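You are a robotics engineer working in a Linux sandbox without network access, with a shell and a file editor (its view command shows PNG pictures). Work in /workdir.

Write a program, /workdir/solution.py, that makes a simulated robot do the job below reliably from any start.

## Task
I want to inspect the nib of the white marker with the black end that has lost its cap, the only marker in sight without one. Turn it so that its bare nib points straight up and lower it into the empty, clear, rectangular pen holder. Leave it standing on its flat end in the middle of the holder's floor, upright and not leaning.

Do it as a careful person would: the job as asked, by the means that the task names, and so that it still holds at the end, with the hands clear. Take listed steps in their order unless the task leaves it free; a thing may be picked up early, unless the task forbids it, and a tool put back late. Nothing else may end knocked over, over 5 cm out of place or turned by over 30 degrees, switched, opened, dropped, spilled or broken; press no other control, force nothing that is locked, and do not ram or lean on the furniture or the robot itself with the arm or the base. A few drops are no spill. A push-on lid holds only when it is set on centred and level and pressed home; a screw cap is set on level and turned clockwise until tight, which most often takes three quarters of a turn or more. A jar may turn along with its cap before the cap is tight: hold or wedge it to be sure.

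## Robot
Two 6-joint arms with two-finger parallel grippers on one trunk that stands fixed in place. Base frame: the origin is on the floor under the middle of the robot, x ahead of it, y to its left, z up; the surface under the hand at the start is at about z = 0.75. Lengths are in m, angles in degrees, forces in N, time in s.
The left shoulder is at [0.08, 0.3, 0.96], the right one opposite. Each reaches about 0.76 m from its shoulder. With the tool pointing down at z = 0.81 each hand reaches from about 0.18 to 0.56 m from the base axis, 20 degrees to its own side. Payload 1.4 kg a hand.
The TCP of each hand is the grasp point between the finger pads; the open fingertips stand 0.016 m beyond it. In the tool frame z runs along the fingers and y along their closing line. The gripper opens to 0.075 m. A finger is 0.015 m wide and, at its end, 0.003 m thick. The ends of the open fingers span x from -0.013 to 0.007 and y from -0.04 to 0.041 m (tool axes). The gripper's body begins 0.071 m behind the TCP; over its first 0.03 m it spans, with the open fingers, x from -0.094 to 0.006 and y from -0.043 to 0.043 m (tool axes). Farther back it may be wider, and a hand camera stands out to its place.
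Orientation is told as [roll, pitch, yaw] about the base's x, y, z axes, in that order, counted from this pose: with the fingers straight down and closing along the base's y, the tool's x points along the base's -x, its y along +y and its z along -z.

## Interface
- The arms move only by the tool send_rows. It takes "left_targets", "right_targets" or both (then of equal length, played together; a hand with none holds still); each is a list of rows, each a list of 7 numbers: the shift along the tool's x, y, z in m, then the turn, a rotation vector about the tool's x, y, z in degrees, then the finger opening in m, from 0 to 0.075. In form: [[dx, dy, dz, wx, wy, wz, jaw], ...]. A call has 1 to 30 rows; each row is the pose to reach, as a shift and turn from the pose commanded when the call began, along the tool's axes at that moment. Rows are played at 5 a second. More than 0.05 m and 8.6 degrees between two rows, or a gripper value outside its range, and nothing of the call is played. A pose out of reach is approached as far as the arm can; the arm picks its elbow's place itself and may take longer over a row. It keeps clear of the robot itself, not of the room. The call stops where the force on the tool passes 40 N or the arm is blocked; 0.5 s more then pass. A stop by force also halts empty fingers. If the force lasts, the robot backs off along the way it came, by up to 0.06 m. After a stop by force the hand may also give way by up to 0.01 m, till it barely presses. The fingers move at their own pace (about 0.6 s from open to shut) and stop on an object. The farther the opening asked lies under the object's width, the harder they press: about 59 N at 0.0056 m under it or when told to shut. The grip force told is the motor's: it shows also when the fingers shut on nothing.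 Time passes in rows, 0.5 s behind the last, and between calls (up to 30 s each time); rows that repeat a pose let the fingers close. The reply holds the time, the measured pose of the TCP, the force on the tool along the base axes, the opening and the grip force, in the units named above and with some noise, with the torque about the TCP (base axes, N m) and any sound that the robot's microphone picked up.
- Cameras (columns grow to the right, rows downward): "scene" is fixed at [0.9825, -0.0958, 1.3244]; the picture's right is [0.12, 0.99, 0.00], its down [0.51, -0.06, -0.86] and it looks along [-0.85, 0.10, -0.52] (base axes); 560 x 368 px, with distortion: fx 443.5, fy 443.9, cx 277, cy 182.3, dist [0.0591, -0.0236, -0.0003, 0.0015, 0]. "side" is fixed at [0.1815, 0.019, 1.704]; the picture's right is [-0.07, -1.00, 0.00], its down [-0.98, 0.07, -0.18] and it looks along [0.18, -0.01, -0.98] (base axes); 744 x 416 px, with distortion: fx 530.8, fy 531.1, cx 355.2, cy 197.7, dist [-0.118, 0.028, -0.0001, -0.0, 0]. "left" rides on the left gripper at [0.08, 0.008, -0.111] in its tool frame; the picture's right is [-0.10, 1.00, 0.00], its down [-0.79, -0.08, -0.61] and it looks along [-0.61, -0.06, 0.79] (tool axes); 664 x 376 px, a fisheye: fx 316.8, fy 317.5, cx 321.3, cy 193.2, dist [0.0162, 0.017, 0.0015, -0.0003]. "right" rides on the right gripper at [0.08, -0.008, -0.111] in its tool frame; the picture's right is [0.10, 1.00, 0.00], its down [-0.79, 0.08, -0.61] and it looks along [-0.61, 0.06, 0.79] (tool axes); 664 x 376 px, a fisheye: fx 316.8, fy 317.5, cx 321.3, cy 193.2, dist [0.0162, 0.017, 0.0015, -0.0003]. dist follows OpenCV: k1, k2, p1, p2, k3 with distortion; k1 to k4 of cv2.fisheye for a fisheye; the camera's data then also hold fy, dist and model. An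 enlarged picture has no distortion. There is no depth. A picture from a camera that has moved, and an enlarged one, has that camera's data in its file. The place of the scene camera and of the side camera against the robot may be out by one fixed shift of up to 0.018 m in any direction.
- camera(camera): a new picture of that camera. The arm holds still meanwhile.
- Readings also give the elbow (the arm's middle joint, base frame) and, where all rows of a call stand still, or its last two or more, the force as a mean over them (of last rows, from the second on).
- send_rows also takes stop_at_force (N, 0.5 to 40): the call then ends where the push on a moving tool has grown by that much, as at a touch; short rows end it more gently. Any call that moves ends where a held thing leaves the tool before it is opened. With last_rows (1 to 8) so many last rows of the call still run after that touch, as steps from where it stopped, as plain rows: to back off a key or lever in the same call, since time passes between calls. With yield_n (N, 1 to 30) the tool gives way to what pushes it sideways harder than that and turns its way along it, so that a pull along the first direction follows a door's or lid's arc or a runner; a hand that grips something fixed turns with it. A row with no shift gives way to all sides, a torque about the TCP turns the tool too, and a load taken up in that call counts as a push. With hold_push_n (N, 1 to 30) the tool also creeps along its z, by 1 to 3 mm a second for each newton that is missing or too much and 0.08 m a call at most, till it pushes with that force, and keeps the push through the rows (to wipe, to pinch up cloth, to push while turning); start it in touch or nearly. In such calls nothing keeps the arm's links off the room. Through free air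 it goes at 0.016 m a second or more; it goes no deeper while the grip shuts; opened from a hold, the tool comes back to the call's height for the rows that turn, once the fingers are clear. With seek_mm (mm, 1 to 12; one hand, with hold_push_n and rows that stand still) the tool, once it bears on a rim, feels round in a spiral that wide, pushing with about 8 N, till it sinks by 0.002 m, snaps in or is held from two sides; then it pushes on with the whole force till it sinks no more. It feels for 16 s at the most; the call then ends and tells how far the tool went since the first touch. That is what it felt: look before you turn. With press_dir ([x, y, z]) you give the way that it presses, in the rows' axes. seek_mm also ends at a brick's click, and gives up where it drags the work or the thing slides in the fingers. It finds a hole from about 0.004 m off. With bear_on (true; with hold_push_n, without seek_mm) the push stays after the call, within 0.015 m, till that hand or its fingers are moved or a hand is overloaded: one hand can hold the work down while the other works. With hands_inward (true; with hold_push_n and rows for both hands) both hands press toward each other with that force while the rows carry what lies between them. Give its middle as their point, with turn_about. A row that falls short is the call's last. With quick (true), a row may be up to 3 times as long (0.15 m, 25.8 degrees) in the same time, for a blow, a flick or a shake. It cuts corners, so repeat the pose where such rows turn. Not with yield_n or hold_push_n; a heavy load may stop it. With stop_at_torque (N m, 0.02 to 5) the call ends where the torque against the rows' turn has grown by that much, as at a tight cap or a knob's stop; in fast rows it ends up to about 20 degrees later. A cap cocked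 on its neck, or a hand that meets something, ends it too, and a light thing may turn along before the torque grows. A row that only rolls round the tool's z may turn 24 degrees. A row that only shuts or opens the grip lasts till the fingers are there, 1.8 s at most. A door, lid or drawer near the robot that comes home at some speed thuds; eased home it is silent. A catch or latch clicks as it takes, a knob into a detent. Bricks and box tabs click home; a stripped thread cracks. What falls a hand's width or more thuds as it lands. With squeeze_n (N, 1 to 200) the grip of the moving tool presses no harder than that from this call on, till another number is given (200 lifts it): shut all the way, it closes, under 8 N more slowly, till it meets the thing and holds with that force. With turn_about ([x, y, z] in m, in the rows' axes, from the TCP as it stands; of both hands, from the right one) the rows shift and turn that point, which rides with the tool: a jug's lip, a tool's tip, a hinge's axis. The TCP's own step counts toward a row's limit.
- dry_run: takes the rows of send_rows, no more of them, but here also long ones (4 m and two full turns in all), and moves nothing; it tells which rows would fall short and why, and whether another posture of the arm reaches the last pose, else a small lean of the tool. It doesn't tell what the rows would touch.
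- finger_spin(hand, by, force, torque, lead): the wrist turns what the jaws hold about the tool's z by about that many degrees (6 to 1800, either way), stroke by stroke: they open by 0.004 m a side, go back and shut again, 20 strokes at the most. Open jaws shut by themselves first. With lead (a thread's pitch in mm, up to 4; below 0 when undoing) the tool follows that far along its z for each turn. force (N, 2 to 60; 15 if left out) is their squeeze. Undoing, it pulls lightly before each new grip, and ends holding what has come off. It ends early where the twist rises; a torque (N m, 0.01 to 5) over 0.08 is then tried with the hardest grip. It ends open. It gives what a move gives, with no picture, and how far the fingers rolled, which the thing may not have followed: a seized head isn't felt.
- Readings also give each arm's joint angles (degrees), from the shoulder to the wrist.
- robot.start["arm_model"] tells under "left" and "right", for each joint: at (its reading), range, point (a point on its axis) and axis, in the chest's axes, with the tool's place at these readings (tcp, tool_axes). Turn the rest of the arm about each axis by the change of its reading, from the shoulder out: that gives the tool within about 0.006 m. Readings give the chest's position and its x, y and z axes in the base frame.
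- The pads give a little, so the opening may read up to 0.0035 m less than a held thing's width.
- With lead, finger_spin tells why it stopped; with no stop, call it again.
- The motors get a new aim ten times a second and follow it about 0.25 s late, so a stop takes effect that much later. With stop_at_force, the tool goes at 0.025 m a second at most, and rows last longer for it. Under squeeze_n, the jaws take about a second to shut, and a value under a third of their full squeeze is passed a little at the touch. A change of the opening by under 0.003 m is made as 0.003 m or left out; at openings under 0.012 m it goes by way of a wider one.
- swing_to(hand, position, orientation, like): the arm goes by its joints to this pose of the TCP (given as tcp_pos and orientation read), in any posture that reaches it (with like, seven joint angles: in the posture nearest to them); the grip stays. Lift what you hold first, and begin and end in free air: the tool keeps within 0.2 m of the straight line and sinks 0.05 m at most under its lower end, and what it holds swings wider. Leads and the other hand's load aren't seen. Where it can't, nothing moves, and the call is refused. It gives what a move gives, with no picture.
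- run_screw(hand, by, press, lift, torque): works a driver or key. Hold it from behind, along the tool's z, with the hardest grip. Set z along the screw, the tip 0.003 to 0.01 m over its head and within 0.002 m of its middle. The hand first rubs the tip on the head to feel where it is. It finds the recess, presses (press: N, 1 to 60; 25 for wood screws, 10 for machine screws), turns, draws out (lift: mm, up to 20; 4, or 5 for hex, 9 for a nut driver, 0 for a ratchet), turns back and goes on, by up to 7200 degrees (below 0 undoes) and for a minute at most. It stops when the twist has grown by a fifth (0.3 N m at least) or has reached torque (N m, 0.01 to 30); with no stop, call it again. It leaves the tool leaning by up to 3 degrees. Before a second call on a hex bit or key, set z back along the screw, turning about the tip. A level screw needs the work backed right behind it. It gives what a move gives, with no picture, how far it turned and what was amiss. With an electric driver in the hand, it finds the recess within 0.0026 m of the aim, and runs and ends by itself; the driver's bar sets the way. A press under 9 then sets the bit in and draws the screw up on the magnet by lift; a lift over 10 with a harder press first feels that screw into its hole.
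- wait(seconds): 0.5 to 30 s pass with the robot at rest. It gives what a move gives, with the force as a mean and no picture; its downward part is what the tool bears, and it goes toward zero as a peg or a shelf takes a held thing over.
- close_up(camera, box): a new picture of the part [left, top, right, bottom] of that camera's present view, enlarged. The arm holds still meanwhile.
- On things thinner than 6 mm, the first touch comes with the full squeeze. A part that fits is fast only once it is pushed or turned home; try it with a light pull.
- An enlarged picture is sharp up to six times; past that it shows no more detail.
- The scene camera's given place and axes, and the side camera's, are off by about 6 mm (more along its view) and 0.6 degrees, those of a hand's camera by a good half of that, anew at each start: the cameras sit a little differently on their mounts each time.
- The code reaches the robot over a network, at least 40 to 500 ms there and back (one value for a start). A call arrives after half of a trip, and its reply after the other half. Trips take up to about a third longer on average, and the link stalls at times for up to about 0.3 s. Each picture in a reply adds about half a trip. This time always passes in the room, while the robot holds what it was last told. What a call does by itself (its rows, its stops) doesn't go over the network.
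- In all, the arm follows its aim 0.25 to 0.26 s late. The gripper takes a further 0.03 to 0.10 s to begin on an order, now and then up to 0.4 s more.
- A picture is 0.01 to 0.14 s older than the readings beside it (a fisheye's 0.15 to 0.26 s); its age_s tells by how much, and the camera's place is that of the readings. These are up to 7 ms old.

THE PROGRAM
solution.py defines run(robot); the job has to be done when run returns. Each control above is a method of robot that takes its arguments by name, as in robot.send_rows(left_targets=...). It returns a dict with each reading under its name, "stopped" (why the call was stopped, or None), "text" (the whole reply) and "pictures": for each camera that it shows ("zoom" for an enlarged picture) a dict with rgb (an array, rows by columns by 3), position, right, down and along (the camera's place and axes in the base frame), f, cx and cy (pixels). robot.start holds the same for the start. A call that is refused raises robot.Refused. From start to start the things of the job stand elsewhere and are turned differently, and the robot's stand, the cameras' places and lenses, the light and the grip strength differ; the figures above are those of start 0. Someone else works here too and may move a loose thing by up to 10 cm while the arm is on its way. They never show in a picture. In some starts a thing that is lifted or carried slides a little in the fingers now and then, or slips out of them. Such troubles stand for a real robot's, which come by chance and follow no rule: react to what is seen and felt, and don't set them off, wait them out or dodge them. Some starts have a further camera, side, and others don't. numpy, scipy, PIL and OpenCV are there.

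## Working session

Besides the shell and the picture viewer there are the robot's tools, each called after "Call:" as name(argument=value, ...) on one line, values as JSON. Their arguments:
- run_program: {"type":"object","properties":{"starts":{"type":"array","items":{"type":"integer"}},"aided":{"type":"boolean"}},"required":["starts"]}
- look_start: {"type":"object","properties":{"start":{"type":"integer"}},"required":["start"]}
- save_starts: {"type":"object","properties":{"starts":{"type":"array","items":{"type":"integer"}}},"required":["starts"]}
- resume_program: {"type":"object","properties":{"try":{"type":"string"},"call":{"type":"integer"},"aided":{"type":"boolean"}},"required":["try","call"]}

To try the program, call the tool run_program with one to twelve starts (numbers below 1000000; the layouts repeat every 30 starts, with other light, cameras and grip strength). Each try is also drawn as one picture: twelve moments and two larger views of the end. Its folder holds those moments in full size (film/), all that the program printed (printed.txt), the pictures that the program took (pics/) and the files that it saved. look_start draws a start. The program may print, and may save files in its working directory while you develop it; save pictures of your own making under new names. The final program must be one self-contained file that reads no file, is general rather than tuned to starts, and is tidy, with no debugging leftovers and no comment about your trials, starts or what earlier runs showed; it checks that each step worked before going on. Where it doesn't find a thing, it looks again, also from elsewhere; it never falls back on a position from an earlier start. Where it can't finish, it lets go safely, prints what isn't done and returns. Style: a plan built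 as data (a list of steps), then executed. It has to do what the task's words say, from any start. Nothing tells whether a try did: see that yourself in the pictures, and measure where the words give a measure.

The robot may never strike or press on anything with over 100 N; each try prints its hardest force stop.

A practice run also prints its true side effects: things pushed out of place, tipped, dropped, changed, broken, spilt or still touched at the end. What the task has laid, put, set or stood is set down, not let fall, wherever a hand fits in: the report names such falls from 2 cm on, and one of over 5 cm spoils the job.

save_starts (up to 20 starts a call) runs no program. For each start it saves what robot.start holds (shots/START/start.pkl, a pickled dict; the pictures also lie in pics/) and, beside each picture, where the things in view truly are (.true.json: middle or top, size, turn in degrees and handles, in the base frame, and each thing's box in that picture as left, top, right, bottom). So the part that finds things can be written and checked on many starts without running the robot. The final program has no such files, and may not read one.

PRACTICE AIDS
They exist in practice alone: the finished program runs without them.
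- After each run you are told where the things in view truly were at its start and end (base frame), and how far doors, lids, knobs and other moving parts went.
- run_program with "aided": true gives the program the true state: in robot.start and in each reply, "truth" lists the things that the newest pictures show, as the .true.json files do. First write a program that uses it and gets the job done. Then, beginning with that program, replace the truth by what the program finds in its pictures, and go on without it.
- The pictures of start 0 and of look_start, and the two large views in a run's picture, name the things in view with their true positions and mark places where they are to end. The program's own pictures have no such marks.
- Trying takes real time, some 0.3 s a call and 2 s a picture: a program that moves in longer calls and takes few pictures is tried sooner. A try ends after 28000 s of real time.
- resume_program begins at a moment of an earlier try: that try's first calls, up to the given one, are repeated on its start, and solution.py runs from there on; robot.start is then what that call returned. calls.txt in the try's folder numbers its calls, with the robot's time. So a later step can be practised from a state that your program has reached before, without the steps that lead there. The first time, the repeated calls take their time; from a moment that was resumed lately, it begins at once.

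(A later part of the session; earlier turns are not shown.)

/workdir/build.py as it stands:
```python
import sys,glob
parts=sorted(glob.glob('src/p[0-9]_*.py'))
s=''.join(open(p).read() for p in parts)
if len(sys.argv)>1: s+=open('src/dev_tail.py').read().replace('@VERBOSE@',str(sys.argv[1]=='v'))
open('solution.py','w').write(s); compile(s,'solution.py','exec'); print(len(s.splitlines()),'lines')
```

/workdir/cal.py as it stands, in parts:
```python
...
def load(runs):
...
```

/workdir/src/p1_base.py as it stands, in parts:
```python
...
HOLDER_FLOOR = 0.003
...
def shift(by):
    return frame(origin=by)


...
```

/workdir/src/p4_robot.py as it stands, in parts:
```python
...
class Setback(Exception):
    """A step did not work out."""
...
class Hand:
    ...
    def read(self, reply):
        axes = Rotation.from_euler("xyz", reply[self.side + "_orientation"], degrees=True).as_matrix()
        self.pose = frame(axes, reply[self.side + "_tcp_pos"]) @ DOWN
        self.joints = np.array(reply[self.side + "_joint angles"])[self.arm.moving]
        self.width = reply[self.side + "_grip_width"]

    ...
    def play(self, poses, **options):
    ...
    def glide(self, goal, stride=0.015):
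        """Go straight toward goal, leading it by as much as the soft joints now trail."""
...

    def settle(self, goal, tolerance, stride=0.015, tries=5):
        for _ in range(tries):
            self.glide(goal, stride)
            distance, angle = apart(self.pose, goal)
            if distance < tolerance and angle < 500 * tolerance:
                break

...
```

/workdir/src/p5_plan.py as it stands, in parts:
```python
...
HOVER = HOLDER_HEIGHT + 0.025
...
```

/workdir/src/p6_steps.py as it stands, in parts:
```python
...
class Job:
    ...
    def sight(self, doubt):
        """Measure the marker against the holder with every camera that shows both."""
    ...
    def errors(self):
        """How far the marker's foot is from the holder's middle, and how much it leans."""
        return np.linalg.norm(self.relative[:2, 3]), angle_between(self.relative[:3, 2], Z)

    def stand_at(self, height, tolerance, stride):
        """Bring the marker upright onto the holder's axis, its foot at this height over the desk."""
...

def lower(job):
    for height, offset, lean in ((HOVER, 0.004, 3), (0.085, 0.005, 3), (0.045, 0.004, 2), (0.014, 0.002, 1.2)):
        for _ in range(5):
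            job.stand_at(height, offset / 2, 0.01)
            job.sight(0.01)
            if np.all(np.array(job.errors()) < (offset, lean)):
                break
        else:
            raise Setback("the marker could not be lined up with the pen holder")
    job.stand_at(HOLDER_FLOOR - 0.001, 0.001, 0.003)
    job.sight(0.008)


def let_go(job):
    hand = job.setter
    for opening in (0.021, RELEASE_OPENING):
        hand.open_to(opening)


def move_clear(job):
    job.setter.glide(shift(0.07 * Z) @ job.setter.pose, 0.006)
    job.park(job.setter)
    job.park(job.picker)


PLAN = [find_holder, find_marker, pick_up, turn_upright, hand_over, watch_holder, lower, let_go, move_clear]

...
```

```bash
cd /workdir && for s in 12 24 21; do echo "#### $s"; sed -n '/== watch_holder/,$p' runs/015_start$s/dev.txt | grep -v 'want pos\|fit c' | cut -c1-200 | grep -v '^\[.*\]     ' ; done
```

```text
#### 12
[53 c33] == watch_holder
[53 c34] held right foot [55.7 -0.7 79.7] axis [-60.    0.4 -80. ] w 16.4
    c35 right rows 13 pos [473.7   1.9 970.6] w 16.2 F [5.7 4.7 0. ] q [37.5 30.5 72.6 41.  97.  11. ]
    c36 left rows 13 pos [423.4 125.9 910.9] w 74.9 F [ 1.1 -0.3  1.8] q [ 18.4   8.3 118.8  17.7  62.  -45. ]
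[60 c41] sight foot [-18.4   3.  110.3] (pred [  0.   0. 127.]) mid [-17.3  -3.4 173.9] axis [ 1.  -5.7] (pred [0. 0.]) TRUE mid [-17.5  -3.5 174. ] tilt 6 hyaw 142.0 (c41)
[60 c41] == lower
    c42 right rows 4 pos [455.4   4.5 984.8] w 16.2 F [4.6 3.5 1.8] q [38.7 23.2 82.  34.4 96.7 12.6]
    c43 right rows 2 pos [455.6   7.4 985.6] w 16.2 F [ 2.9  0.7 -0.4] q [38.7 23.2 82.1 33.9 96.1 13.4]
[75 c43]   settle right calls 2 miss [-0.9  0.1 -1. ] 0.2 lead [-0.8  1.   6.1]
[75 c46] sight foot [ -0.6  -0.7 123.1] (pred [  0.8   0.8 126. ]) mid [ -0.5  -0.7 187.1] axis [ 0.1 -0.1] (pred [-0.  -0.2]) TRUE mid [ -0.8  -0.6 188. ] tilt 0 hyaw 142.0 (c46)
    c47 right rows 5 pos [454.4   6.6 950.5] w 16.2 F [2.8 2.7 0.4] q [38.7 23.2 90.5 25.  96.1 13.6]
    c48 right rows 2 pos [453.4   6.3 948.4] w 16.2 F [-1.2 -0.5 -1.1] q [38.7 23.2 90.8 24.7 95.8 13.5]
[79 c48]   settle right calls 2 miss [-1.4 -0.8  0.9] 0.4 lead [1.  2.3 2.3]
[79 c51] sight foot [ 1.5  0.7 86.6] (pred [ 0.7  0.8 86. ]) mid [  1.6   1.3 150.6] axis [0.1 0.5] (pred [-0.1  0.4]) TRUE mid [  1.6   1.2 151. ] tilt 0 hyaw 142.0 (c51)
    c52 right rows 6 pos [455.8   8.2 914.6] w 16.2 F [-0.7  0.4  2.9] q [38.6 25.5 95.5 17.5 95.7 13.6]
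    c53 right rows 2 pos [455.8   6.7 907.7] w 16.2 F [-2.9  0.4  0.8] q [38.5 26.  96.3 16.6 95.7 13.6]
[83 c53]   settle right calls 2 miss [0.2 0.3 0.8] 0.4 lead [ 0.7  0.2 -6.2]
[83 c56] sight foot [ 1.  -1.  46.3] (pred [ 0.1 -0.9 45.9]) mid [  1.1  -0.7 110.3] axis [0.1 0.3] (pred [-0.1  0.3]) TRUE mid [  0.6  -0.8 111. ] tilt 0 hyaw 142.0 (c56)
    c57 right rows 5 pos [456.4   6.7 877.1] w 16.2 F [-0.9  0.2  1.5] q [38.4 28.7 99.5 10.9 95.7 13.6]
    c58 right rows 2 pos [456.2   6.6 875.1] w 16.2 F [-1.2 -0.3  2.1] q [38.4 29.  99.6 10.8 95.5 13.3]
    c59 right rows 2 pos [455.9   5.2 872.7] w 16.2 F [1.8 1.8 1.2] q [ 38.3  28.9 100.2  10.3  95.7  13.6]
    c60 right rows 2 pos [456.    5.  872.7] w 16.2 F [-0.7 -0.9  0.5] q [ 38.3  28.9 100.1  10.3  95.6  13.6]
    c61 right rows 2 pos [456.2   4.7 872.8] w 16.2 F [-2.8 -1.4 -0.7] q [ 38.3  28.9 100.1  10.4  95.6  13.5]
[90 c61]   settle right calls 5 miss [-0.2 -0.8 -2.6] 0.2 lead [ 1.7 -0.5  0.4]
[90 c64] sight foot [-0.3  1.4 11.9] (pred [-0.3  1.1 11.4]) mid [-0.5  0.9 75.9] axis [-0.2 -0.5] (pred [-0.1 -0.2]) TRUE mid [-0.6  0.8 76. ] tilt 0 hyaw 142.0 (c64)
    c65 right rows 5 pos [458.8   7.3 869.6] w 16.2 F [-0.6  1.   2.6] q [ 38.3  29.5 100.5   8.4  95.6  13.5]
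    c66 right rows 4 pos [456.9   5.9 863.7] w 16.2 F [-0.7 -0.6  2.7] q [ 38.3  29.6 101.8   7.1  95.6  13.5]
    c67 right rows 2 pos [456.5   6.3 863.8] w 16.2 F [-0.4 -0.7  2.4] q [ 38.4  29.6 101.8   7.2  95.6  13.5]
    c68 right rows 2 pos [456.8   6.  863.7] w 16.2 F [-1.4 -0.2  1.5] q [ 38.3  29.6 101.8   7.1  95.6  13.5]
    c69 right rows 2 pos [456.7   6.  863.6] w 16.2 F [-1.5 -1.3  2.2] q [ 38.3  29.6 101.8   7.2  95.6  13.5]
[97 c69]   settle right calls 5 miss [0.5 0.4 0.8] 0.4 lead [-3.2 -4.3 -9.8]
[97 c72] sight foot [-0.9 -1.1  3.2] (pred [-0.2 -1.2  2.8]) mid [-1.  -0.8 67.2] axis [-0.1  0.3] (pred [0.  0.3]) TRUE mid [-0.8 -0.6 67. ] tilt 1 hyaw 142.0 (c72)
[97 c72] == let_go
    c73 right rows 2 pos [456.6   6.1 863.5] w 21.1 F [-1.3 -0.8  0.3] q [ 38.3  29.6 101.8   7.2  95.6  13.5]
    c74 right rows 2 pos [456.4   6.  863.4] w 30.2 F [-0.6 -0.9  2.1] q [ 38.3  29.7 101.8   7.2  95.6  13.5]
[101 c74] == move_clear
    c75 right rows 13 pos [451.    0.7 913.1] w 30.2 F [ 0.3  0.9 -1.9] q [38.3 25.6 94.3 21.4 95.6 13.4]
    c76 right rows 14 pos [ 432.9 -299.6 1047.1] w 30.2 F [ 0.9  0.  -2.4] q [ 0.2  6.  85.1 59.6 90.2  0.1]
    c77 left rows 13 pos [ 431.3  296.8 1049.6] w 74.9 F [ 0.7 -0.4 -1.5] q [ 0.4  5.4 85.2 59.7 89.8 -0.1]
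[111 c77] end TRUE mid [-0.8 -0.6 67. ] tilt 0 hyaw 140.0 (c77)
#### 24
[57 c33] == watch_holder
[57 c34] held right foot [54.9 -0.6 82.3] axis [-58.9   0.2 -80.8] w 16.1
    c35 right rows 20 pos [ 475.9 -230.   972.6] w 16.1 F [6.2 1.1 1. ] q [  6.7  10.8  98.8  35.9  78.9 -14.8]
    c36 left rows 18 pos [ 429.6 -103.7  914.2] w 75.0 F [-0.6  2.3  1.1] q [ 44.8  33.9  84.4  18.1  75.7 -21.1]
[67 c41] sight foot [ -1.2 -10.  124.9] (pred [  0.   0. 127.]) mid [ -1.1  -9.9 188.9] axis [0.  0.1] (pred [0. 0.]) TRUE mid [ -1.4 -10.1 189. ] tilt 0 hyaw 19.0 (c41)
[67 c41] == lower
    c42 right rows 3 pos [ 472.9 -220.9  974.1] w 16.1 F [ 2.8 -0.4 -0.3] q [  8.3  10.4  98.9  36.   79.8 -13.5]
[72 c42]   settle right calls 1 miss [-0.8 -0.6 -0.6] 0.2 lead [-2.   1.2  3.8]
[72 c45] sight foot [ -0.7  -0.2 126.2] (pred [ -1.2  -0.5 126.4]) mid [ -0.4  -0.5 190.2] axis [ 0.2 -0.2] (pred [0.1 0.1]) TRUE mid [ -0.3  -0.9 191. ] tilt 0 hyaw 19.0 (c45)
    c46 right rows 6 pos [ 470.8 -220.1  942. ] w 16.1 F [ 0.  -0.7  2.2] q [  8.5  10.4 106.6  27.3  80.2 -13.3]
    c47 right rows 2 pos [ 472.9 -220.2  931.6] w 16.1 F [-1.9 -0.9  0.6] q [  8.6  11.9 107.   26.2  80.6 -13.3]
[77 c47]   settle right calls 2 miss [-0.1 -0.  -1.3] 0.4 lead [ 0.2  1.1 -3.9]
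[77 c50] sight foot [-0.3 -0.9 84. ] (pred [-0.3 -0.4 83.7]) mid [ -0.3  -0.5 148. ] axis [0.  0.3] (pred [0.2 0.2]) TRUE mid [ -0.3  -0.9 149. ] tilt 0 hyaw 19.0 (c50)
    c51 right rows 5 pos [ 473.8 -220.1  893.8] w 16.1 F [ 0.1 -0.6  2.3] q [  8.6  14.9 112.3  17.9  80.5 -13.3]
[81 c51]   settle right calls 1 miss [ 0.7 -0.3  1.2] 0.2 lead [-0.5  1.5 -5.2]
[81 c54] sight foot [ 0.7 -0.7 46.9] (pred [ 0.5 -0.8 46.2]) mid [  0.9  -0.5 110.9] axis [0.2 0.2] (pred [0.  0.2]) TRUE mid [  0.9  -0.3 111. ] tilt 0 hyaw 19.0 (c54)
    c55 right rows 5 pos [ 473.1 -219.8  860.6] w 16.1 F [ 0.8 -0.6  1.7] q [  8.6  18.1 116.5  10.5  80.5 -13.2]
[84 c55]   settle right calls 1 miss [ 0.3  0.3 -0.3] 0.3 lead [-0.8  1.2 -4.9]
[84 c58] sight foot [ 0.2 -0.5 13.7] (pred [ 0.1 -0.2 13.7]) mid [ 0.3 -0.4 77.7] axis [0.1 0.1] (pred [0.2 0.2]) TRUE mid [ 0.9 -0.3 78. ] tilt 0 hyaw 19.0 (c58)
    c59 right rows 5 pos [ 474.5 -219.   849.7] w 16.1 F [-0.1 -0.1  2.2] q [  8.5  19.4 117.9   7.4  80.1 -13.2]
    c60 right rows 2 pos [ 474.5 -218.9  849.7] w 16.1 F [ 1.  -0.2  2.6] q [  8.5  19.4 117.9   7.4  80.2 -13.2]
    c61 right rows 2 pos [ 474.4 -218.7  849.6] w 16.1 F [-0.7 -0.3  0.8] q [  8.6  19.4 117.9   7.4  80.3 -13. ]
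    c62 right rows 2 pos [ 474.4 -219.2  849.6] w 16.1 F [1.5 0.2 2.5] q [  8.5  19.4 117.9   7.3  80.3 -13.1]
    c63 right rows 2 pos [ 474.3 -219.2  849.6] w 16.1 F [ 1.7 -1.1  1.9] q [  8.6  19.4 117.9   7.4  80.3 -13.1]
[92 c63]   settle right calls 5 miss [1.6 0.4 0.7] 0.4 lead [-9.7 -1.9 -8.5]
[92 c66] sight foot [2.9 0.5 3.1] (pred [ 2.4 -0.1  2.8]) mid [ 2.2  0.4 67.1] axis [-0.6 -0.1] (pred [-0.4 -0. ]) TRUE mid [ 2.2  0.3 67. ] tilt 0 hyaw 19.0 (c66)
[92 c66] == let_go
    c67 right rows 2 pos [ 470.1 -220.1  847.5] w 21.1 F [-0.1  0.   1.4] q [  8.6  19.4 117.9   8.5  80.3 -13.1]
    c68 right rows 2 pos [ 470.  -219.9  847.3] w 30.1 F [-0.5  0.5  1.5] q [  8.6  19.4 117.9   8.5  80.4 -13.1]
[96 c68] == move_clear
    c69 right rows 13 pos [ 461.8 -221.4  903.5] w 30.1 F [-1.  -0.3 -2. ] q [  8.5  13.6 110.4  24.1  80.4 -13.1]
    c70 right rows 8 pos [ 430.9 -298.2 1046.1] w 30.1 F [-0.4  0.5 -2.1] q [ 0.1  5.8 85.3 59.9 89.4 -0.4]
    c71 left rows 18 pos [ 431.6  298.3 1048. ] w 75.0 F [ 0.8 -0.3 -2.5] q [ 0.1  5.7 85.2 59.8 89.5 -0.4]
[106 c71] end TRUE mid [ 2.2  0.3 67. ] tilt 0 hyaw 19.0 (c71)
#### 21
[55 c38] == watch_holder
[55 c39] held right foot [55.   0.1 81.3] axis [-59.7   0.4 -80.2] w 16.3
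    c40 right rows 17 pos [484.3 -14.5 977.5] w 16.3 F [-1.8 -1.5 -1.5] q [35.2 29.7 72.4 41.2 96.1  8.4]
    c41 left rows 12 pos [436.  116.8 914.5] w 74.8 F [-0.3  0.7  2. ] q [ 18.3  13.1 111.2  22.5  61.4 -37.9]
[63 c46] sight foot [ -5.6   3.7 124.7] (pred [  0.   0. 127.]) mid [ -7.6   3.9 188.7] axis [-1.7  0.2] (pred [0. 0.]) TRUE mid [ -7.6   4.7 189. ] tilt 2 hyaw 95.0 (c46)
[63 c46] == lower
    c47 right rows 2 pos [489.9  -8.9 980.7] w 16.3 F [-3.7 -4.2 -2.3] q [35.8 32.9 66.4 45.  97.3  8.2]
    c48 right rows 2 pos [486.   -3.8 979.4] w 16.3 F [-5.3 -4.1 -2.2] q [36.6 33.1 66.4 45.2 97.8  8.5]
    c49 right rows 2 pos [486.6  -4.8 979.5] w 16.3 F [-1.2 -1.3 -1. ] q [36.6 33.1 66.4 45.2 98.2  8.5]
[79 c49]   settle right calls 3 miss [-1.   0.8 -0.3] 0.3 lead [ 1.   1.3 -2.7]
[79 c52] sight foot [ -0.6   0.4 125.8] (pred [  0.3   0.9 126.7]) mid [ -0.8   0.3 189.8] axis [-0.1 -0. ] (pred [0.3 0. ]) TRUE mid [ -0.9   1.1 191. ] tilt 0 hyaw 95.0 (c52)
    c53 right rows 6 pos [487.3  -4.2 941.5] w 16.3 F [-0.1 -0.3  1.5] q [36.6 33.1 75.1 36.2 98.3  8.6]
    c54 right rows 2 pos [487.8  -2.9 939.7] w 16.3 F [-0.8 -0.7  1.9] q [36.7 33.3 75.2 35.8 98.3  8.6]
[83 c54]   settle right calls 2 miss [1. 1. 1.] 0.4 lead [-0.4  0.6 -6.5]
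[83 c57] sight foot [-0.  -1.3 86.4] (pred [ 1.5 -1.4 86. ]) mid [ -0.1  -0.9 150.4] axis [-0.1  0.3] (pred [-0.3  0.2]) TRUE mid [ -0.1  -1.  151. ] tilt 0 hyaw 95.0 (c57)
    c58 right rows 6 pos [486.2  -3.4 898.9] w 16.3 F [-0.1 -0.6  1.7] q [36.8 34.9 81.8 28.2 98.3  8.6]
[86 c58]   settle right calls 1 miss [-0.9 -0.6  0.5] 0.3 lead [ 0.4  1.2 -7.1]
[86 c61] sight foot [-1.3  1.3 45.9] (pred [-0.9  1.1 45.5]) mid [ -1.    1.3 109.9] axis [ 0.3 -0. ] (pred [ 0.2 -0.1]) TRUE mid [ -0.9   1.1 110. ] tilt 0 hyaw 95.0 (c61)
    c62 right rows 5 pos [489.7   0.2 867.4] w 16.3 F [1.1 0.  2.1] q [36.8 37.9 84.4 22.5 98.3  8.7]
    c63 right rows 2 pos [485.5  -3.9 859.2] w 16.3 F [ 1.   0.5 -0.4] q [36.7 37.9 86.  21.7 98.3  8.7]
    c64 right rows 2 pos [485.6  -3.8 858.6] w 16.3 F [-0.4 -0.6 -2.3] q [36.7 37.8 86.4 21.2 98.1  8.7]
    c65 right rows 2 pos [487.1  -2.6 863.7] w 16.3 F [-0.3  1.3 -2.1] q [36.7 37.5 85.9 21.7 98.1  8.7]
    c66 right rows 2 pos [487.7  -2.6 868.2] w 16.3 F [ 1.8  1.2 -2. ] q [36.7 37.  85.7 22.  98.2  9. ]
[93 c66]   settle right calls 5 miss [ 0.3 -0.2  1.2] 0.4 lead [ 1.6  1.7 10.8]
[93 c69] sight foot [ 0.4  0.9 14.7] (pred [ 0.1 -0.3 15.2]) mid [ 0.8 -0.1 78.7] axis [ 0.3 -0.9] (pred [-0.2  0. ]) TRUE mid [ 0.1  1.  79. ] tilt 0 hyaw 95.0 (c69)
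    c70 right rows 6 pos [487.6  -2.2 862.3] w 16.3 F [3.3 1.6 0.3] q [36.8 36.6 88.6 18.1 98.3  9. ]
    c71 right rows 4 pos [487.2  -3.1 857.9] w 16.3 F [2.4 1.8 0.8] q [36.7 36.6 89.7 16.8 98.3  9. ]
    c72 right rows 2 pos [485.7  -4.8 857.2] w 16.3 F [-2.9 -2.9  0.2] q [36.7 36.6 89.5 17.5 98.5  8.9]
    c73 right rows 2 pos [487.1  -4.2 856.8] w 16.3 F [-4.1 -3.2  0.4] q [36.7 36.9 89.1 17.5 98.5  8.9]
    c74 right rows 2 pos [488.7  -2.6 856.8] w 16.3 F [-4.  -2.3  0.1] q [36.7 37.4 88.2 18.  98.4  8.9]
[100 c74]   settle right calls 5 miss [1.6 1.  1.4] 0.1 lead [ 0.9  0.6 -3.3]
[100 c77] sight foot [ 0.7 -1.7  4.4] (pred [ 0.9 -1.7  3.4]) mid [ 0.7 -1.6 68.4] axis [-0.   0.1] (pred [-0.1  0. ]) TRUE mid [-0.1 -1.  68. ] tilt 1 hyaw 95.0 (c77)
[100 c77] == let_go
    c78 right rows 2 pos [488.4  -2.2 857.1] w 21.1 F [ 0.4  0.  -0.1] q [36.7 37.4 88.2 18.  98.4  8.9]
    c79 right rows 2 pos [488.4  -2.1 857.1] w 30.3 F [ 0.3  0.4 -0.7] q [36.7 37.4 88.2 18.  98.4  8.9]
[104 c79] == move_clear
    c80 right rows 13 pos [488.2  -3.2 912.4] w 30.3 F [-0.1 -0.2 -2.7] q [36.6 34.7 79.  31.2 98.3  8.8]
    c81 right rows 14 pos [ 432.7 -297.9 1050.5] w 30.3 F [5.8 1.5 2.4] q [ 0.5  5.7 84.7 59.8 90.5  0.5]
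    c82 left rows 12 pos [ 432.3  299.8 1047.9] w 74.8 F [-0.3 -0.3 -2.2] q [-0.1  5.8 85.1 59.7 89.5 -0.5]
[114 c82] end TRUE mid [ 0.8 -2.1 67. ] tilt 0 hyaw 95.0 (c82)
```

View /workdir/runs/015_start12/film.png

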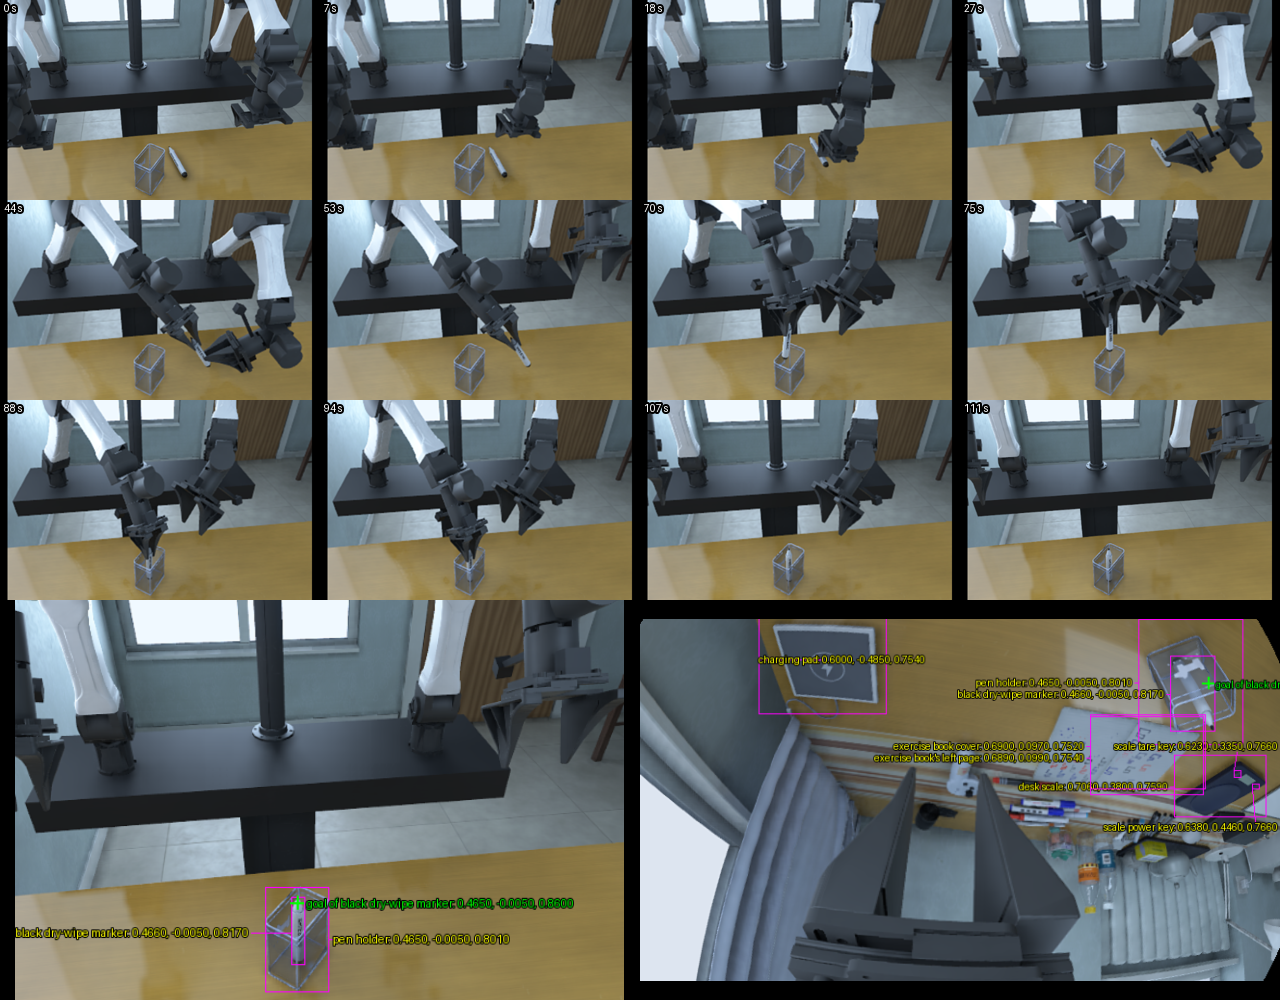

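```bash
cd /workdir && python3 - <<'E'
p='src/p6_steps.py'; s=open(p).read()
old=s[s.index("def lower(job):"):s.index("def let_go(job):")]
new='''def lower(job):
    for height, offset, lean in ((HOVER, 0.005, 3), (0.08, 0.005, 3), (0.04, 0.004, 2), (0.016, 0.003, 1.5)):
        for _ in range(5):
            job.stand_at(height, offset * 0.6, 0.01)
            job.sight(0.01)
            if np.all(np.array(job.errors()) < (offset, lean)):
                break
        else:
            raise Setback("the marker could not be lined up with the pen holder")


def set_down(job):
    hand = job.setter
    for _ in range(5):
        before, depth = hand.pose, job.relative[2, 3] - HOLDER_FLOOR + 0.002
        hand.nudge(-depth * Z, 0.003)
        job.relative = shift((hand.pose - before)[:3, 3] @ job.holder[:3, :3]) @ job.relative
        job.sight(0.008)
        if job.relative[2, 3] < HOLDER_FLOOR + 0.001:
            return
    raise Setback("the marker does not reach the holder's floor")


'''
s=s.replace(old,new).replace("lower, let_go","lower, set_down, let_go")
s=s.replace("job.setter.glide(shift(0.07 * Z) @ job.setter.pose, 0.006)","job.setter.nudge(0.07 * Z, 0.006)")
open(p,'w').write(s)
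p='src/p4_robot.py'; s=open(p).read()
s=s.replace('''    def settle(self, goal''','''    def nudge(self, by, stride):
        count = int(np.linalg.norm(by) / stride) + 1
        self.play([shift(by * min(i + 1, count) / count) @ self.aim for i in range(count + 1)])

    def settle(self, goal''')
open(p,'w').write(s)
E
python3 build.py q
cat > moves.py <<'E'
import sys,pickle,numpy as np,glob
for d in sys.argv[1:]:
    F=pickle.load(open(d+'/fits.pkl','rb')); out=[]; last={}
    for f in F:
        for k,v in f['truth'].items():
            c=np.array(v['centre'])
            if k in last and (k=='pen holder' or f['step'] in('pick_up','find_marker')) and np.linalg.norm(c-last[k])>0.003: out.append(f"c{f['n']} {f['step']} {k[:5]} {np.round((c-last[k])*1000)}")
            last[k]=c
    print(d,out)
E
python3 moves.py runs/015_*
```

```text
1125 lines
runs/015_start12 []
runs/015_start14 []
runs/015_start18 []
runs/015_start21 []
runs/015_start24 []
runs/015_start9 []
```

Call:
run_program(starts=[31,33,34,35,36,37,38,40,41,43], aided=true)

```text
start 31: the program ran to its end; ended at 109 s after 72 calls; force stops 0; side effects: none; picture: runs/016_start31/film.png
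truly, at the start (base frame, m): black dry-wipe marker middle [0.407, 0.137, 0.758], turned -167.0 degrees; pen holder middle [0.509, -0.054, 0.801], turned -47.0 degrees; scale tare key middle [0.623, 0.385, 0.766], slid to -0.0 (shut 0.0, open 0.002); charging pad middle [0.6, -0.435, 0.754], turned -90.0 degrees; right desk drawer middle [0.479, -0.12, 0.652], slid to 0.0 (shut 0.0, open 0.32); scale power key middle [0.638, 0.496, 0.766], slid to -0.0 (shut 0.0, open 0.002); exercise book's left page middle [0.689, 0.149, 0.754], its own corners [[0.577, 0.204, 0.753], [0.594, 0.067, 0.752], [0.802, 0.094, 0.752], [0.785, 0.23, 0.756]], 100% lying open; exercise book cover middle [0.69, 0.147, 0.752], turned to 0.0 degrees (shut 180.0, open 0.0); desk scale middle [0.706, 0.43, 0.759], turned -98.0 degrees; charging pad lead middle [0.701, -0.478, 0.752]; exercise book middle [0.707, 0.009, 0.752], turned -83.0 degrees; exercise book's right page middle [0.707, 0.01, 0.754], its own corners [[0.594, 0.066, 0.752], [0.611, -0.071, 0.754], [0.82, -0.045, 0.753], [0.802, 0.092, 0.752]], 100% lying open
truly, at the end (base frame, m): black dry-wipe marker middle [0.512, -0.054, 0.817], turned 5.0 degrees; pen holder middle [0.509, -0.054, 0.801], turned -47.0 degrees; scale tare key middle [0.623, 0.385, 0.766], slid to -0.0 (shut 0.0, open 0.002); charging pad middle [0.6, -0.435, 0.754], turned -90.0 degrees; scale power key middle [0.638, 0.496, 0.766], slid to -0.0 (shut 0.0, open 0.002); exercise book's left page middle [0.689, 0.149, 0.754], its own corners [[0.577, 0.204, 0.753], [0.594, 0.067, 0.752], [0.802, 0.094, 0.752], [0.785, 0.23, 0.756]], 100% lying open; exercise book cover middle [0.69, 0.147, 0.752], turned to 0.0 degrees (shut 180.0, open 0.0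); desk scale middle [0.706, 0.43, 0.759], turned -98.0 degrees; right desk drawer middle [0.479, -0.12, 0.652], slid to 0.0 (shut 0.0, open 0.32); charging pad lead middle [0.701, -0.478, 0.752]
truly, parts that move: scale tare key slides from 0 (shut) to 2 (open) mm: -0 at the start, -0 to -0 on the way, -0 at the end; right desk drawer slides from 0 (shut) to 320 (open) mm: 0 at the start, 0 to 0 on the way, 0 at the end; scale power key slides from 0 (shut) to 2 (open) mm: -0 at the start, -0 to -0 on the way, -0 at the end; exercise book cover turns from 180 (shut) to 0 (open) degrees: 0 at the start, 0 to 0 on the way, 0 at the end; thumb stick turns from 0 (shut) to 20 (open) degrees: 0 at the start, 0 to 0 on the way, 0 at the end; controller back button slides from 0 (shut) to 2 (open) mm: -0 at the start, -0 to -0 on the way, -0 at the end; controller pairing button slides from 0 (shut) to 2 (open) mm: -0 at the start, -0 to -0 on the way, -0 at the end; controller power button slides from 0 (shut) to 2 (open) mm: -0 at the start, -0 to -0 on the way, -0 at the end
[109 c72] end TRUE mid [ 2.   2.2 67. ] tilt 0 hyaw -47.0 (c72)

start 33: the program ran to its end; ended at 105 s after 63 calls; force stops 0; side effects: none; picture: runs/016_start33/film.png
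truly, at the start (base frame, m): black dry-wipe marker middle [0.407, 0.087, 0.758], turned -167.0 degrees; pen holder middle [0.473, -0.201, 0.801], turned -3.0 degrees; scale tare key middle [0.623, 0.335, 0.766], slid to -0.0 (shut 0.0, open 0.002); right desk drawer middle [0.479, -0.17, 0.652], slid to 0.0 (shut 0.0, open 0.32); scale power key middle [0.638, 0.446, 0.766], slid to -0.0 (shut 0.0, open 0.002); charging pad middle [0.6, -0.485, 0.754], turned -90.0 degrees; desk scale middle [0.706, 0.38, 0.759], turned -98.0 degrees; left desk drawer middle [0.479, 0.55, 0.652], slid to 0.0 (shut 0.0, open 0.32); exercise book's left page middle [0.689, 0.099, 0.754], its own corners [[0.577, 0.154, 0.753], [0.594, 0.017, 0.752], [0.802, 0.044, 0.752], [0.785, 0.18, 0.756]], 100% lying open; exercise book cover middle [0.69, 0.097, 0.752], turned to 0.0 degrees (shut 180.0, open 0.0); charging pad lead middle [0.701, -0.528, 0.752]; exercise book's right page middle [0.707, -0.04, 0.754], its own corners [[0.594, 0.016, 0.752], [0.611, -0.121, 0.754], [0.82, -0.095, 0.753], [0.802, 0.042, 0.752]], 100% lying open; exercise book middle [0.707, -0.041, 0.752], turned -83.0 degrees; game controller middle [0.812, -0.237, 0.768], turned -90.0 degrees
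truly, at the end (base frame, m): black dry-wipe marker middle [0.475, -0.2, 0.817], turned 112.0 degrees; pen holder middle [0.473, -0.201, 0.801], turned -3.0 degrees; scale tare key middle [0.623, 0.335, 0.766], slid to -0.0 (shut 0.0, open 0.002); scale power key middle [0.638, 0.446, 0.766], slid to -0.0 (shut 0.0, open 0.002); charging pad middle [0.6, -0.485, 0.754], turned -90.0 degrees; desk scale middle [0.706, 0.38, 0.759], turned -98.0 degrees; right desk drawer middle [0.479, -0.17, 0.652], slid to 0.0 (shut 0.0, open 0.32); exercise book's left page middle [0.689, 0.099, 0.754], its own corners [[0.577, 0.154, 0.753], [0.594, 0.017, 0.752], [0.802, 0.044, 0.752], [0.785, 0.18, 0.756]], 100% lying open; exercise book cover middle [0.69, 0.097, 0.752], turned to 0.0 degrees (shut 180.0, open 0.0)
truly, parts that move: scale tare key slides from 0 (shut) to 2 (open) mm: -0 at the start, -0 to -0 on the way, -0 at the end; right desk drawer slides from 0 (shut) to 320 (open) mm: 0 at the start, 0 to 0 on the way, 0 at the end; scale power key slides from 0 (shut) to 2 (open) mm: -0 at the start, -0 to -0 on the way, -0 at the end; left desk drawer slides from 0 (shut) to 320 (open) mm: 0 at the start, 0 to 0 on the way, 0 at the end; exercise book cover turns from 180 (shut) to 0 (open) degrees: 0 at the start, 0 to 0 on the way, 0 at the end; thumb stick turns from 0 (shut) to 20 (open) degrees: 0 at the start, 0 to 0 on the way, 0 at the end; controller back button slides from 0 (shut) to 2 (open) mm: -0 at the start, -0 to -0 on the way, -0 at the end; controller pairing button slides from 0 (shut) to 2 (open) mm: -0 at the start, -0 to -0 on the way, -0 at the end
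[105 c63] end TRUE mid [ 1.9  1.1 67. ] tilt 0 hyaw -3.0 (c63)

start 34: the program ran to its end; ended at 110 s after 59 calls; force stops 0; side effects: none; picture: runs/016_start34/film.png
truly, at the start (base frame, m): black dry-wipe marker middle [0.457, 0.037, 0.758], turned -167.0 degrees; pen holder middle [0.385, -0.086, 0.801], turned -96.0 degrees; scale tare key middle [0.673, 0.285, 0.766], slid to -0.0 (shut 0.0, open 0.002); scale power key middle [0.688, 0.396, 0.766], slid to -0.0 (shut 0.0, open 0.002); charging pad middle [0.65, -0.535, 0.754], turned -90.0 degrees; desk scale middle [0.756, 0.33, 0.759], turned -98.0 degrees; exercise book's right page middle [0.757, -0.09, 0.754], its own corners [[0.644, -0.034, 0.752], [0.661, -0.171, 0.754], [0.87, -0.145, 0.753], [0.852, -0.008, 0.752]], 100% lying open; exercise book middle [0.757, -0.091, 0.752], turned -83.0 degrees; exercise book's left page middle [0.739, 0.049, 0.754], its own corners [[0.627, 0.104, 0.753], [0.644, -0.033, 0.752], [0.852, -0.006, 0.752], [0.835, 0.13, 0.756]], 100% lying open; exercise book cover middle [0.74, 0.047, 0.752], turned to 0.0 degrees (shut 180.0, open 0.0)
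truly, at the end (base frame, m): black dry-wipe marker middle [0.388, -0.087, 0.817], turned 97.0 degrees; pen holder middle [0.385, -0.086, 0.801], turned -96.0 degrees; scale tare key middle [0.673, 0.285, 0.766], slid to -0.0 (shut 0.0, open 0.002); scale power key middle [0.688, 0.396, 0.766], slid to -0.0 (shut 0.0, open 0.002); charging pad middle [0.65, -0.535, 0.754], turned -90.0 degrees; desk scale middle [0.756, 0.33, 0.759], turned -98.0 degrees
truly, parts that move: scale tare key slides from 0 (shut) to 2 (open) mm: -0 at the start, -0 to -0 on the way, -0 at the end; scale power key slides from 0 (shut) to 2 (open) mm: -0 at the start, -0 to -0 on the way, -0 at the end; exercise book cover turns from 180 (shut) to 0 (open) degrees: 0 at the start, 0 to 0 on the way, 0 at the end; right desk drawer slides from 0 (shut) to 320 (open) mm: 0 at the start, 0 to 0 on the way, 0 at the end
[110 c59] end TRUE mid [ 0.7  3.1 67. ] tilt 0 hyaw -96.0 (c59)

start 35: the program ran to its end; ended at 100 s after 65 calls; force stops 0; side effects: none; picture: runs/016_start35/film.png
truly, at the start (base frame, m): black dry-wipe marker middle [0.457, 0.037, 0.758], turned -167.0 degrees; pen holder middle [0.494, -0.139, 0.801], turned -25.0 degrees; scale tare key middle [0.673, 0.285, 0.766], slid to -0.0 (shut 0.0, open 0.002); scale power key middle [0.688, 0.396, 0.766], slid to -0.0 (shut 0.0, open 0.002); charging pad middle [0.65, -0.535, 0.754], turned -90.0 degrees; desk scale middle [0.756, 0.33, 0.759], turned -98.0 degrees; exercise book's right page middle [0.757, -0.09, 0.754], its own corners [[0.644, -0.034, 0.752], [0.661, -0.171, 0.754], [0.87, -0.145, 0.753], [0.852, -0.008, 0.752]], 100% lying open; exercise book middle [0.757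, -0.091, 0.752], turned -83.0 degrees; exercise book's left page middle [0.739, 0.049, 0.754], its own corners [[0.627, 0.104, 0.753], [0.644, -0.033, 0.752], [0.852, -0.006, 0.752], [0.835, 0.13, 0.756]], 100% lying open; exercise book cover middle [0.74, 0.047, 0.752], turned to 0.0 degrees (shut 180.0, open 0.0)
truly, at the end (base frame, m): black dry-wipe marker middle [0.497, -0.141, 0.817], turned 76.0 degrees; pen holder middle [0.493, -0.141, 0.801], turned -26.0 degrees; scale tare key middle [0.673, 0.285, 0.766], slid to -0.0 (shut 0.0, open 0.002); scale power key middle [0.688, 0.396, 0.766], slid to -0.0 (shut 0.0, open 0.002); desk scale middle [0.756, 0.33, 0.759], turned -98.0 degrees; charging pad middle [0.65, -0.535, 0.754], turned -90.0 degrees
truly, parts that move: scale tare key slides from 0 (shut) to 2 (open) mm: -0 at the start, -0 to -0 on the way, -0 at the end; scale power key slides from 0 (shut) to 2 (open) mm: -0 at the start, -0 to -0 on the way, -0 at the end; exercise book cover turns from 180 (shut) to 0 (open) degrees: 0 at the start, 0 to 0 on the way, 0 at the end; thumb stick turns from 0 (shut) to 20 (open) degrees: 0 at the start, 0 to 0 on the way, 0 at the end
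[100 c65] end TRUE mid [ 3.6  1.8 67. ] tilt 0 hyaw -26.0 (c65)

start 36: the program ran to its end; ended at 114 s after 65 calls; force stops 0; side effects: none; picture: runs/016_start36/film.png
truly, at the start (base frame, m): black dry-wipe marker middle [0.457, 0.037, 0.758], turned -167.0 degrees; pen holder middle [0.473, -0.072, 0.801], turned -34.0 degrees; scale tare key middle [0.673, 0.285, 0.766], slid to -0.0 (shut 0.0, open 0.002); scale power key middle [0.688, 0.396, 0.766], slid to -0.0 (shut 0.0, open 0.002); charging pad middle [0.65, -0.535, 0.754], turned -90.0 degrees; desk scale middle [0.756, 0.33, 0.759], turned -98.0 degrees; exercise book's right page middle [0.757, -0.09, 0.754], its own corners [[0.644, -0.034, 0.752], [0.661, -0.171, 0.754], [0.87, -0.145, 0.753], [0.852, -0.008, 0.752]], 100% lying open; exercise book middle [0.757, -0.091, 0.752], turned -83.0 degrees; exercise book's left page middle [0.739, 0.049, 0.754], its own corners [[0.627, 0.104, 0.753], [0.644, -0.033, 0.752], [0.852, -0.006, 0.752], [0.835, 0.13, 0.756]], 100% lying open; exercise book cover middle [0.74, 0.047, 0.752], turned to 0.0 degrees (shut 180.0, open 0.0)
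truly, at the end (base frame, m): black dry-wipe marker middle [0.475, -0.073, 0.817], turned 82.0 degrees; pen holder middle [0.473, -0.072, 0.801], turned -34.0 degrees; scale tare key middle [0.673, 0.285, 0.766], slid to -0.0 (shut 0.0, open 0.002); scale power key middle [0.688, 0.396, 0.766], slid to -0.0 (shut 0.0, open 0.002); charging pad middle [0.65, -0.535, 0.754], turned -90.0 degrees; desk scale middle [0.756, 0.33, 0.759], turned -98.0 degrees
truly, parts that move: scale tare key slides from 0 (shut) to 2 (open) mm: -0 at the start, -0 to -0 on the way, -0 at the end; scale power key slides from 0 (shut) to 2 (open) mm: -0 at the start, -0 to -0 on the way, -0 at the end; exercise book cover turns from 180 (shut) to 0 (open) degrees: 0 at the start, 0 to 0 on the way, 0 at the end
[114 c65] end TRUE mid [ 2.2  0.3 67. ] tilt 0 hyaw -34.0 (c65)

start 37: the program ran to its end; ended at 142 s after 79 calls; force stops 0; side effects: none; picture: runs/016_start37/film.png
truly, at the start (base frame, m): black dry-wipe marker middle [0.507, 0.087, 0.758], turned -167.0 degrees; pen holder middle [0.477, -0.129, 0.801], turned -120.0 degrees; right desk drawer middle [0.579, -0.17, 0.652], slid to 0.0 (shut 0.0, open 0.32); scale tare key middle [0.723, 0.335, 0.766], slid to -0.0 (shut 0.0, open 0.002); charging pad middle [0.7, -0.485, 0.754], turned -90.0 degrees; left desk drawer middle [0.579, 0.55, 0.652], slid to 0.0 (shut 0.0, open 0.32); scale power key middle [0.738, 0.446, 0.766], slid to -0.0 (shut 0.0, open 0.002); desk scale middle [0.806, 0.38, 0.759], turned -98.0 degrees
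truly, at the end (base frame, m): black dry-wipe marker middle [0.478, -0.127, 0.817], turned 25.0 degrees; pen holder middle [0.475, -0.128, 0.801], turned -120.0 degrees; scale tare key middle [0.723, 0.335, 0.766], slid to -0.0 (shut 0.0, open 0.002); right desk drawer middle [0.579, -0.17, 0.652], slid to 0.0 (shut 0.0, open 0.32); charging pad middle [0.7, -0.485, 0.754], turned -90.0 degrees; scale power key middle [0.738, 0.446, 0.766], slid to -0.0 (shut 0.0, open 0.002)
truly, parts that move: right desk drawer slides from 0 (shut) to 320 (open) mm: 0 at the start, 0 to 0 on the way, 0 at the end; scale tare key slides from 0 (shut) to 2 (open) mm: -0 at the start, -0 to -0 on the way, -0 at the end; left desk drawer slides from 0 (shut) to 320 (open) mm: 0 at the start, 0 to 0 on the way, 0 at the end; scale power key slides from 0 (shut) to 2 (open) mm: -0 at the start, -0 to -0 on the way, -0 at the end; exercise book cover turns from 180 (shut) to 0 (open) degrees: 0 at the start, 0 to 0 on the way, 0 at the end
[142 c79] end TRUE mid [-2.4  2.1 67. ] tilt 0 hyaw -120.0 (c79)

start 38: the program ran to its end; ended at 117 s after 74 calls; force stops 0; side effects: none; picture: runs/016_start38/film.png
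truly, at the start (base frame, m): black dry-wipe marker middle [0.457, 0.137, 0.758], turned -167.0 degrees; pen holder middle [0.386, -0.106, 0.801], turned 44.0 degrees; scale tare key middle [0.673, 0.385, 0.766], slid to -0.0 (shut 0.0, open 0.002); charging pad middle [0.65, -0.435, 0.754], turned -90.0 degrees; scale power key middle [0.688, 0.496, 0.766], slid to -0.0 (shut 0.0, open 0.002); exercise book's left page middle [0.739, 0.149, 0.754], its own corners [[0.627, 0.204, 0.753], [0.644, 0.067, 0.752], [0.852, 0.094, 0.752], [0.835, 0.23, 0.756]], 100% lying open; exercise book cover middle [0.74, 0.147, 0.752], turned to 0.0 degrees (shut 180.0, open 0.0); desk scale middle [0.756, 0.43, 0.759], turned -98.0 degrees; charging pad lead middle [0.751, -0.478, 0.752]
truly, at the end (base frame, m): black dry-wipe marker middle [0.388, -0.104, 0.817], turned 6.0 degrees; pen holder middle [0.385, -0.105, 0.801], turned 44.0 degrees; scale tare key middle [0.673, 0.385, 0.766], slid to -0.0 (shut 0.0, open 0.002); charging pad middle [0.65, -0.435, 0.754], turned -90.0 degrees; scale power key middle [0.688, 0.496, 0.766], slid to -0.0 (shut 0.0, open 0.002)
truly, parts that move: scale tare key slides from 0 (shut) to 2 (open) mm: -0 at the start, -0 to -0 on the way, -0 at the end; scale power key slides from 0 (shut) to 2 (open) mm: -0 at the start, -0 to -0 on the way, -0 at the end; exercise book cover turns from 180 (shut) to 0 (open) degrees: 0 at the start, 0 to 0 on the way, 0 at the end; right desk drawer slides from 0 (shut) to 320 (open) mm: 0 at the start, 0 to 0 on the way, 0 at the end
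[117 c74] end TRUE mid [ 2.9 -1.4 67. ] tilt 0 hyaw 44.0 (c74)

start 40: the program ran to its end; ended at 106 s after 73 calls; force stops 0; side effects: none; picture: runs/016_start40/film.png
truly, at the start (base frame, m): black dry-wipe marker middle [0.457, 0.087, 0.758], turned -167.0 degrees; pen holder middle [0.482, -0.167, 0.801], turned -29.0 degrees; scale tare key middle [0.673, 0.335, 0.766], slid to -0.0 (shut 0.0, open 0.002); charging pad middle [0.65, -0.485, 0.754], turned -90.0 degrees; scale power key middle [0.688, 0.446, 0.766], slid to -0.0 (shut 0.0, open 0.002); desk scale middle [0.756, 0.38, 0.759], turned -98.0 degrees; exercise book's left page middle [0.739, 0.099, 0.754], its own corners [[0.627, 0.154, 0.753], [0.644, 0.017, 0.752], [0.852, 0.044, 0.752], [0.835, 0.18, 0.756]], 100% lying open; exercise book cover middle [0.74, 0.097, 0.752], turned to 0.0 degrees (shut 180.0, open 0.0); charging pad lead middle [0.751, -0.528, 0.752]
truly, at the end (base frame, m): black dry-wipe marker middle [0.483, -0.168, 0.817], turned 84.0 degrees; pen holder middle [0.482, -0.167, 0.801], turned -29.0 degrees; scale tare key middle [0.673, 0.335, 0.766], slid to -0.0 (shut 0.0, open 0.002); charging pad middle [0.65, -0.485, 0.754], turned -90.0 degrees; scale power key middle [0.688, 0.446, 0.766], slid to -0.0 (shut 0.0, open 0.002); desk scale middle [0.756, 0.38, 0.759], turned -98.0 degrees
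truly, parts that move: scale tare key slides from 0 (shut) to 2 (open) mm: -0 at the start, -0 to -0 on the way, -0 at the end; scale power key slides from 0 (shut) to 2 (open) mm: -0 at the start, -0 to -0 on the way, -0 at the end; exercise book cover turns from 180 (shut) to 0 (open) degrees: 0 at the start, 0 to 0 on the way, 0 at the end; controller back button slides from 0 (shut) to 2 (open) mm: -0 at the start, -0 to -0 on the way, -0 at the end; controller pairing button slides from 0 (shut) to 2 (open) mm: -0 at the start, -0 to -0 on the way, -0 at the end; thumb stick turns from 0 (shut) to 20 (open) degrees: 0 at the start, 0 to 0 on the way, 0 at the end; controller power button slides from 0 (shut) to 2 (open) mm: -0 at the start, -0 to -0 on the way, -0 at the end
[106 c73] end TRUE mid [ 1.4 -0.4 67. ] tilt 0 hyaw -29.0 (c73)

start 41: the program ran to its end; ended at 100 s after 63 calls; force stops 0; side effects: none; picture: runs/016_start41/film.png
truly, at the start (base frame, m): black dry-wipe marker middle [0.407, 0.137, 0.758], turned -167.0 degrees; pen holder middle [0.417, -0.118, 0.801], turned 142.0 degrees; scale tare key middle [0.623, 0.385, 0.766], slid to -0.0 (shut 0.0, open 0.002); charging pad middle [0.6, -0.435, 0.754], turned -90.0 degrees; scale power key middle [0.638, 0.496, 0.766], slid to -0.0 (shut 0.0, open 0.002); exercise book's left page middle [0.689, 0.149, 0.754], its own corners [[0.577, 0.204, 0.753], [0.594, 0.067, 0.752], [0.802, 0.094, 0.752], [0.785, 0.23, 0.756]], 100% lying open; exercise book cover middle [0.69, 0.147, 0.752], turned to 0.0 degrees (shut 180.0, open 0.0); desk scale middle [0.706, 0.43, 0.759], turned -98.0 degrees; charging pad lead middle [0.701, -0.478, 0.752]; exercise book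 middle [0.707, 0.009, 0.752], turned -83.0 degrees; exercise book's right page middle [0.707, 0.01, 0.754], its own corners [[0.594, 0.066, 0.752], [0.611, -0.071, 0.754], [0.82, -0.045, 0.753], [0.802, 0.092, 0.752]], 100% lying open
truly, at the end (base frame, m): black dry-wipe marker middle [0.42, -0.118, 0.817], turned 86.0 degrees; pen holder middle [0.416, -0.119, 0.801], turned 141.0 degrees; scale tare key middle [0.623, 0.385, 0.766], slid to -0.0 (shut 0.0, open 0.002); charging pad middle [0.6, -0.435, 0.754], turned -90.0 degrees; scale power key middle [0.638, 0.496, 0.766], slid to -0.0 (shut 0.0, open 0.002); exercise book's left page middle [0.689, 0.149, 0.754], its own corners [[0.577, 0.204, 0.753], [0.594, 0.067, 0.752], [0.802, 0.094, 0.752], [0.785, 0.23, 0.756]], 100% lying open; desk scale middle [0.706, 0.43, 0.759], turned -98.0 degrees; exercise book cover middle [0.69, 0.147, 0.752], turned to 0.0 degrees (shut 180.0, open 0.0); charging pad lead middle [0.701, -0.478, 0.752]
truly, parts that move: scale tare key slides from 0 (shut) to 2 (open) mm: -0 at the start, -0 to -0 on the way, -0 at the end; scale power key slides from 0 (shut) to 2 (open) mm: -0 at the start, -0 to -0 on the way, -0 at the end; exercise book cover turns from 180 (shut) to 0 (open) degrees: 0 at the start, 0 to 0 on the way, 0 at the end; controller back button slides from 0 (shut) to 2 (open) mm: -0 at the start, -0 to -0 on the way, -0 at the end; controller pairing button slides from 0 (shut) to 2 (open) mm: -0 at the start, -0 to -0 on the way, -0 at the end
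[100 c63] end TRUE mid [-2.5 -3.3 67. ] tilt 0 hyaw 141.0 (c63)

start 43: the program ran to its end; ended at 106 s after 66 calls; force stops 0; side effects: none; picture: runs/016_start43/film.png
truly, at the start (base frame, m): black dry-wipe marker middle [0.457, 0.037, 0.758], turned -167.0 degrees; pen holder middle [0.433, -0.146, 0.801], turned -173.0 degrees; scale tare key middle [0.673, 0.285, 0.766], slid to -0.0 (shut 0.0, open 0.002); scale power key middle [0.688, 0.396, 0.766], slid to -0.0 (shut 0.0, open 0.002); charging pad middle [0.65, -0.535, 0.754], turned -90.0 degrees; desk scale middle [0.756, 0.33, 0.759], turned -98.0 degrees; exercise book's right page middle [0.757, -0.09, 0.754], its own corners [[0.644, -0.034, 0.752], [0.661, -0.171, 0.754], [0.87, -0.145, 0.753], [0.852, -0.008, 0.752]], 100% lying open; exercise book middle [0.757, -0.091, 0.752], turned -83.0 degrees; exercise book's left page middle [0.739, 0.049, 0.754], its own corners [[0.627, 0.104, 0.753], [0.644, -0.033, 0.752], [0.852, -0.006, 0.752], [0.835, 0.13, 0.756]], 100% lying open; exercise book cover middle [0.74, 0.047, 0.752], turned to 0.0 degrees (shut 180.0, open 0.0)
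truly, at the end (base frame, m): black dry-wipe marker middle [0.436, -0.148, 0.817], turned 110.0 degrees; pen holder middle [0.433, -0.148, 0.801], turned -173.0 degrees; scale tare key middle [0.673, 0.285, 0.766], slid to -0.0 (shut 0.0, open 0.002); scale power key middle [0.688, 0.396, 0.766], slid to -0.0 (shut 0.0, open 0.002); desk scale middle [0.756, 0.33, 0.759], turned -98.0 degrees; charging pad middle [0.65, -0.535, 0.754], turned -90.0 degrees
truly, parts that move: scale tare key slides from 0 (shut) to 2 (open) mm: -0 at the start, -0 to -0 on the way, -0 at the end; scale power key slides from 0 (shut) to 2 (open) mm: -0 at the start, -0 to -0 on the way, -0 at the end; exercise book cover turns from 180 (shut) to 0 (open) degrees: 0 at the start, 0 to 0 on the way, 0 at the end
[106 c66] end TRUE mid [-3.   0.4 67. ] tilt 0 hyaw -173.0 (c66)
```

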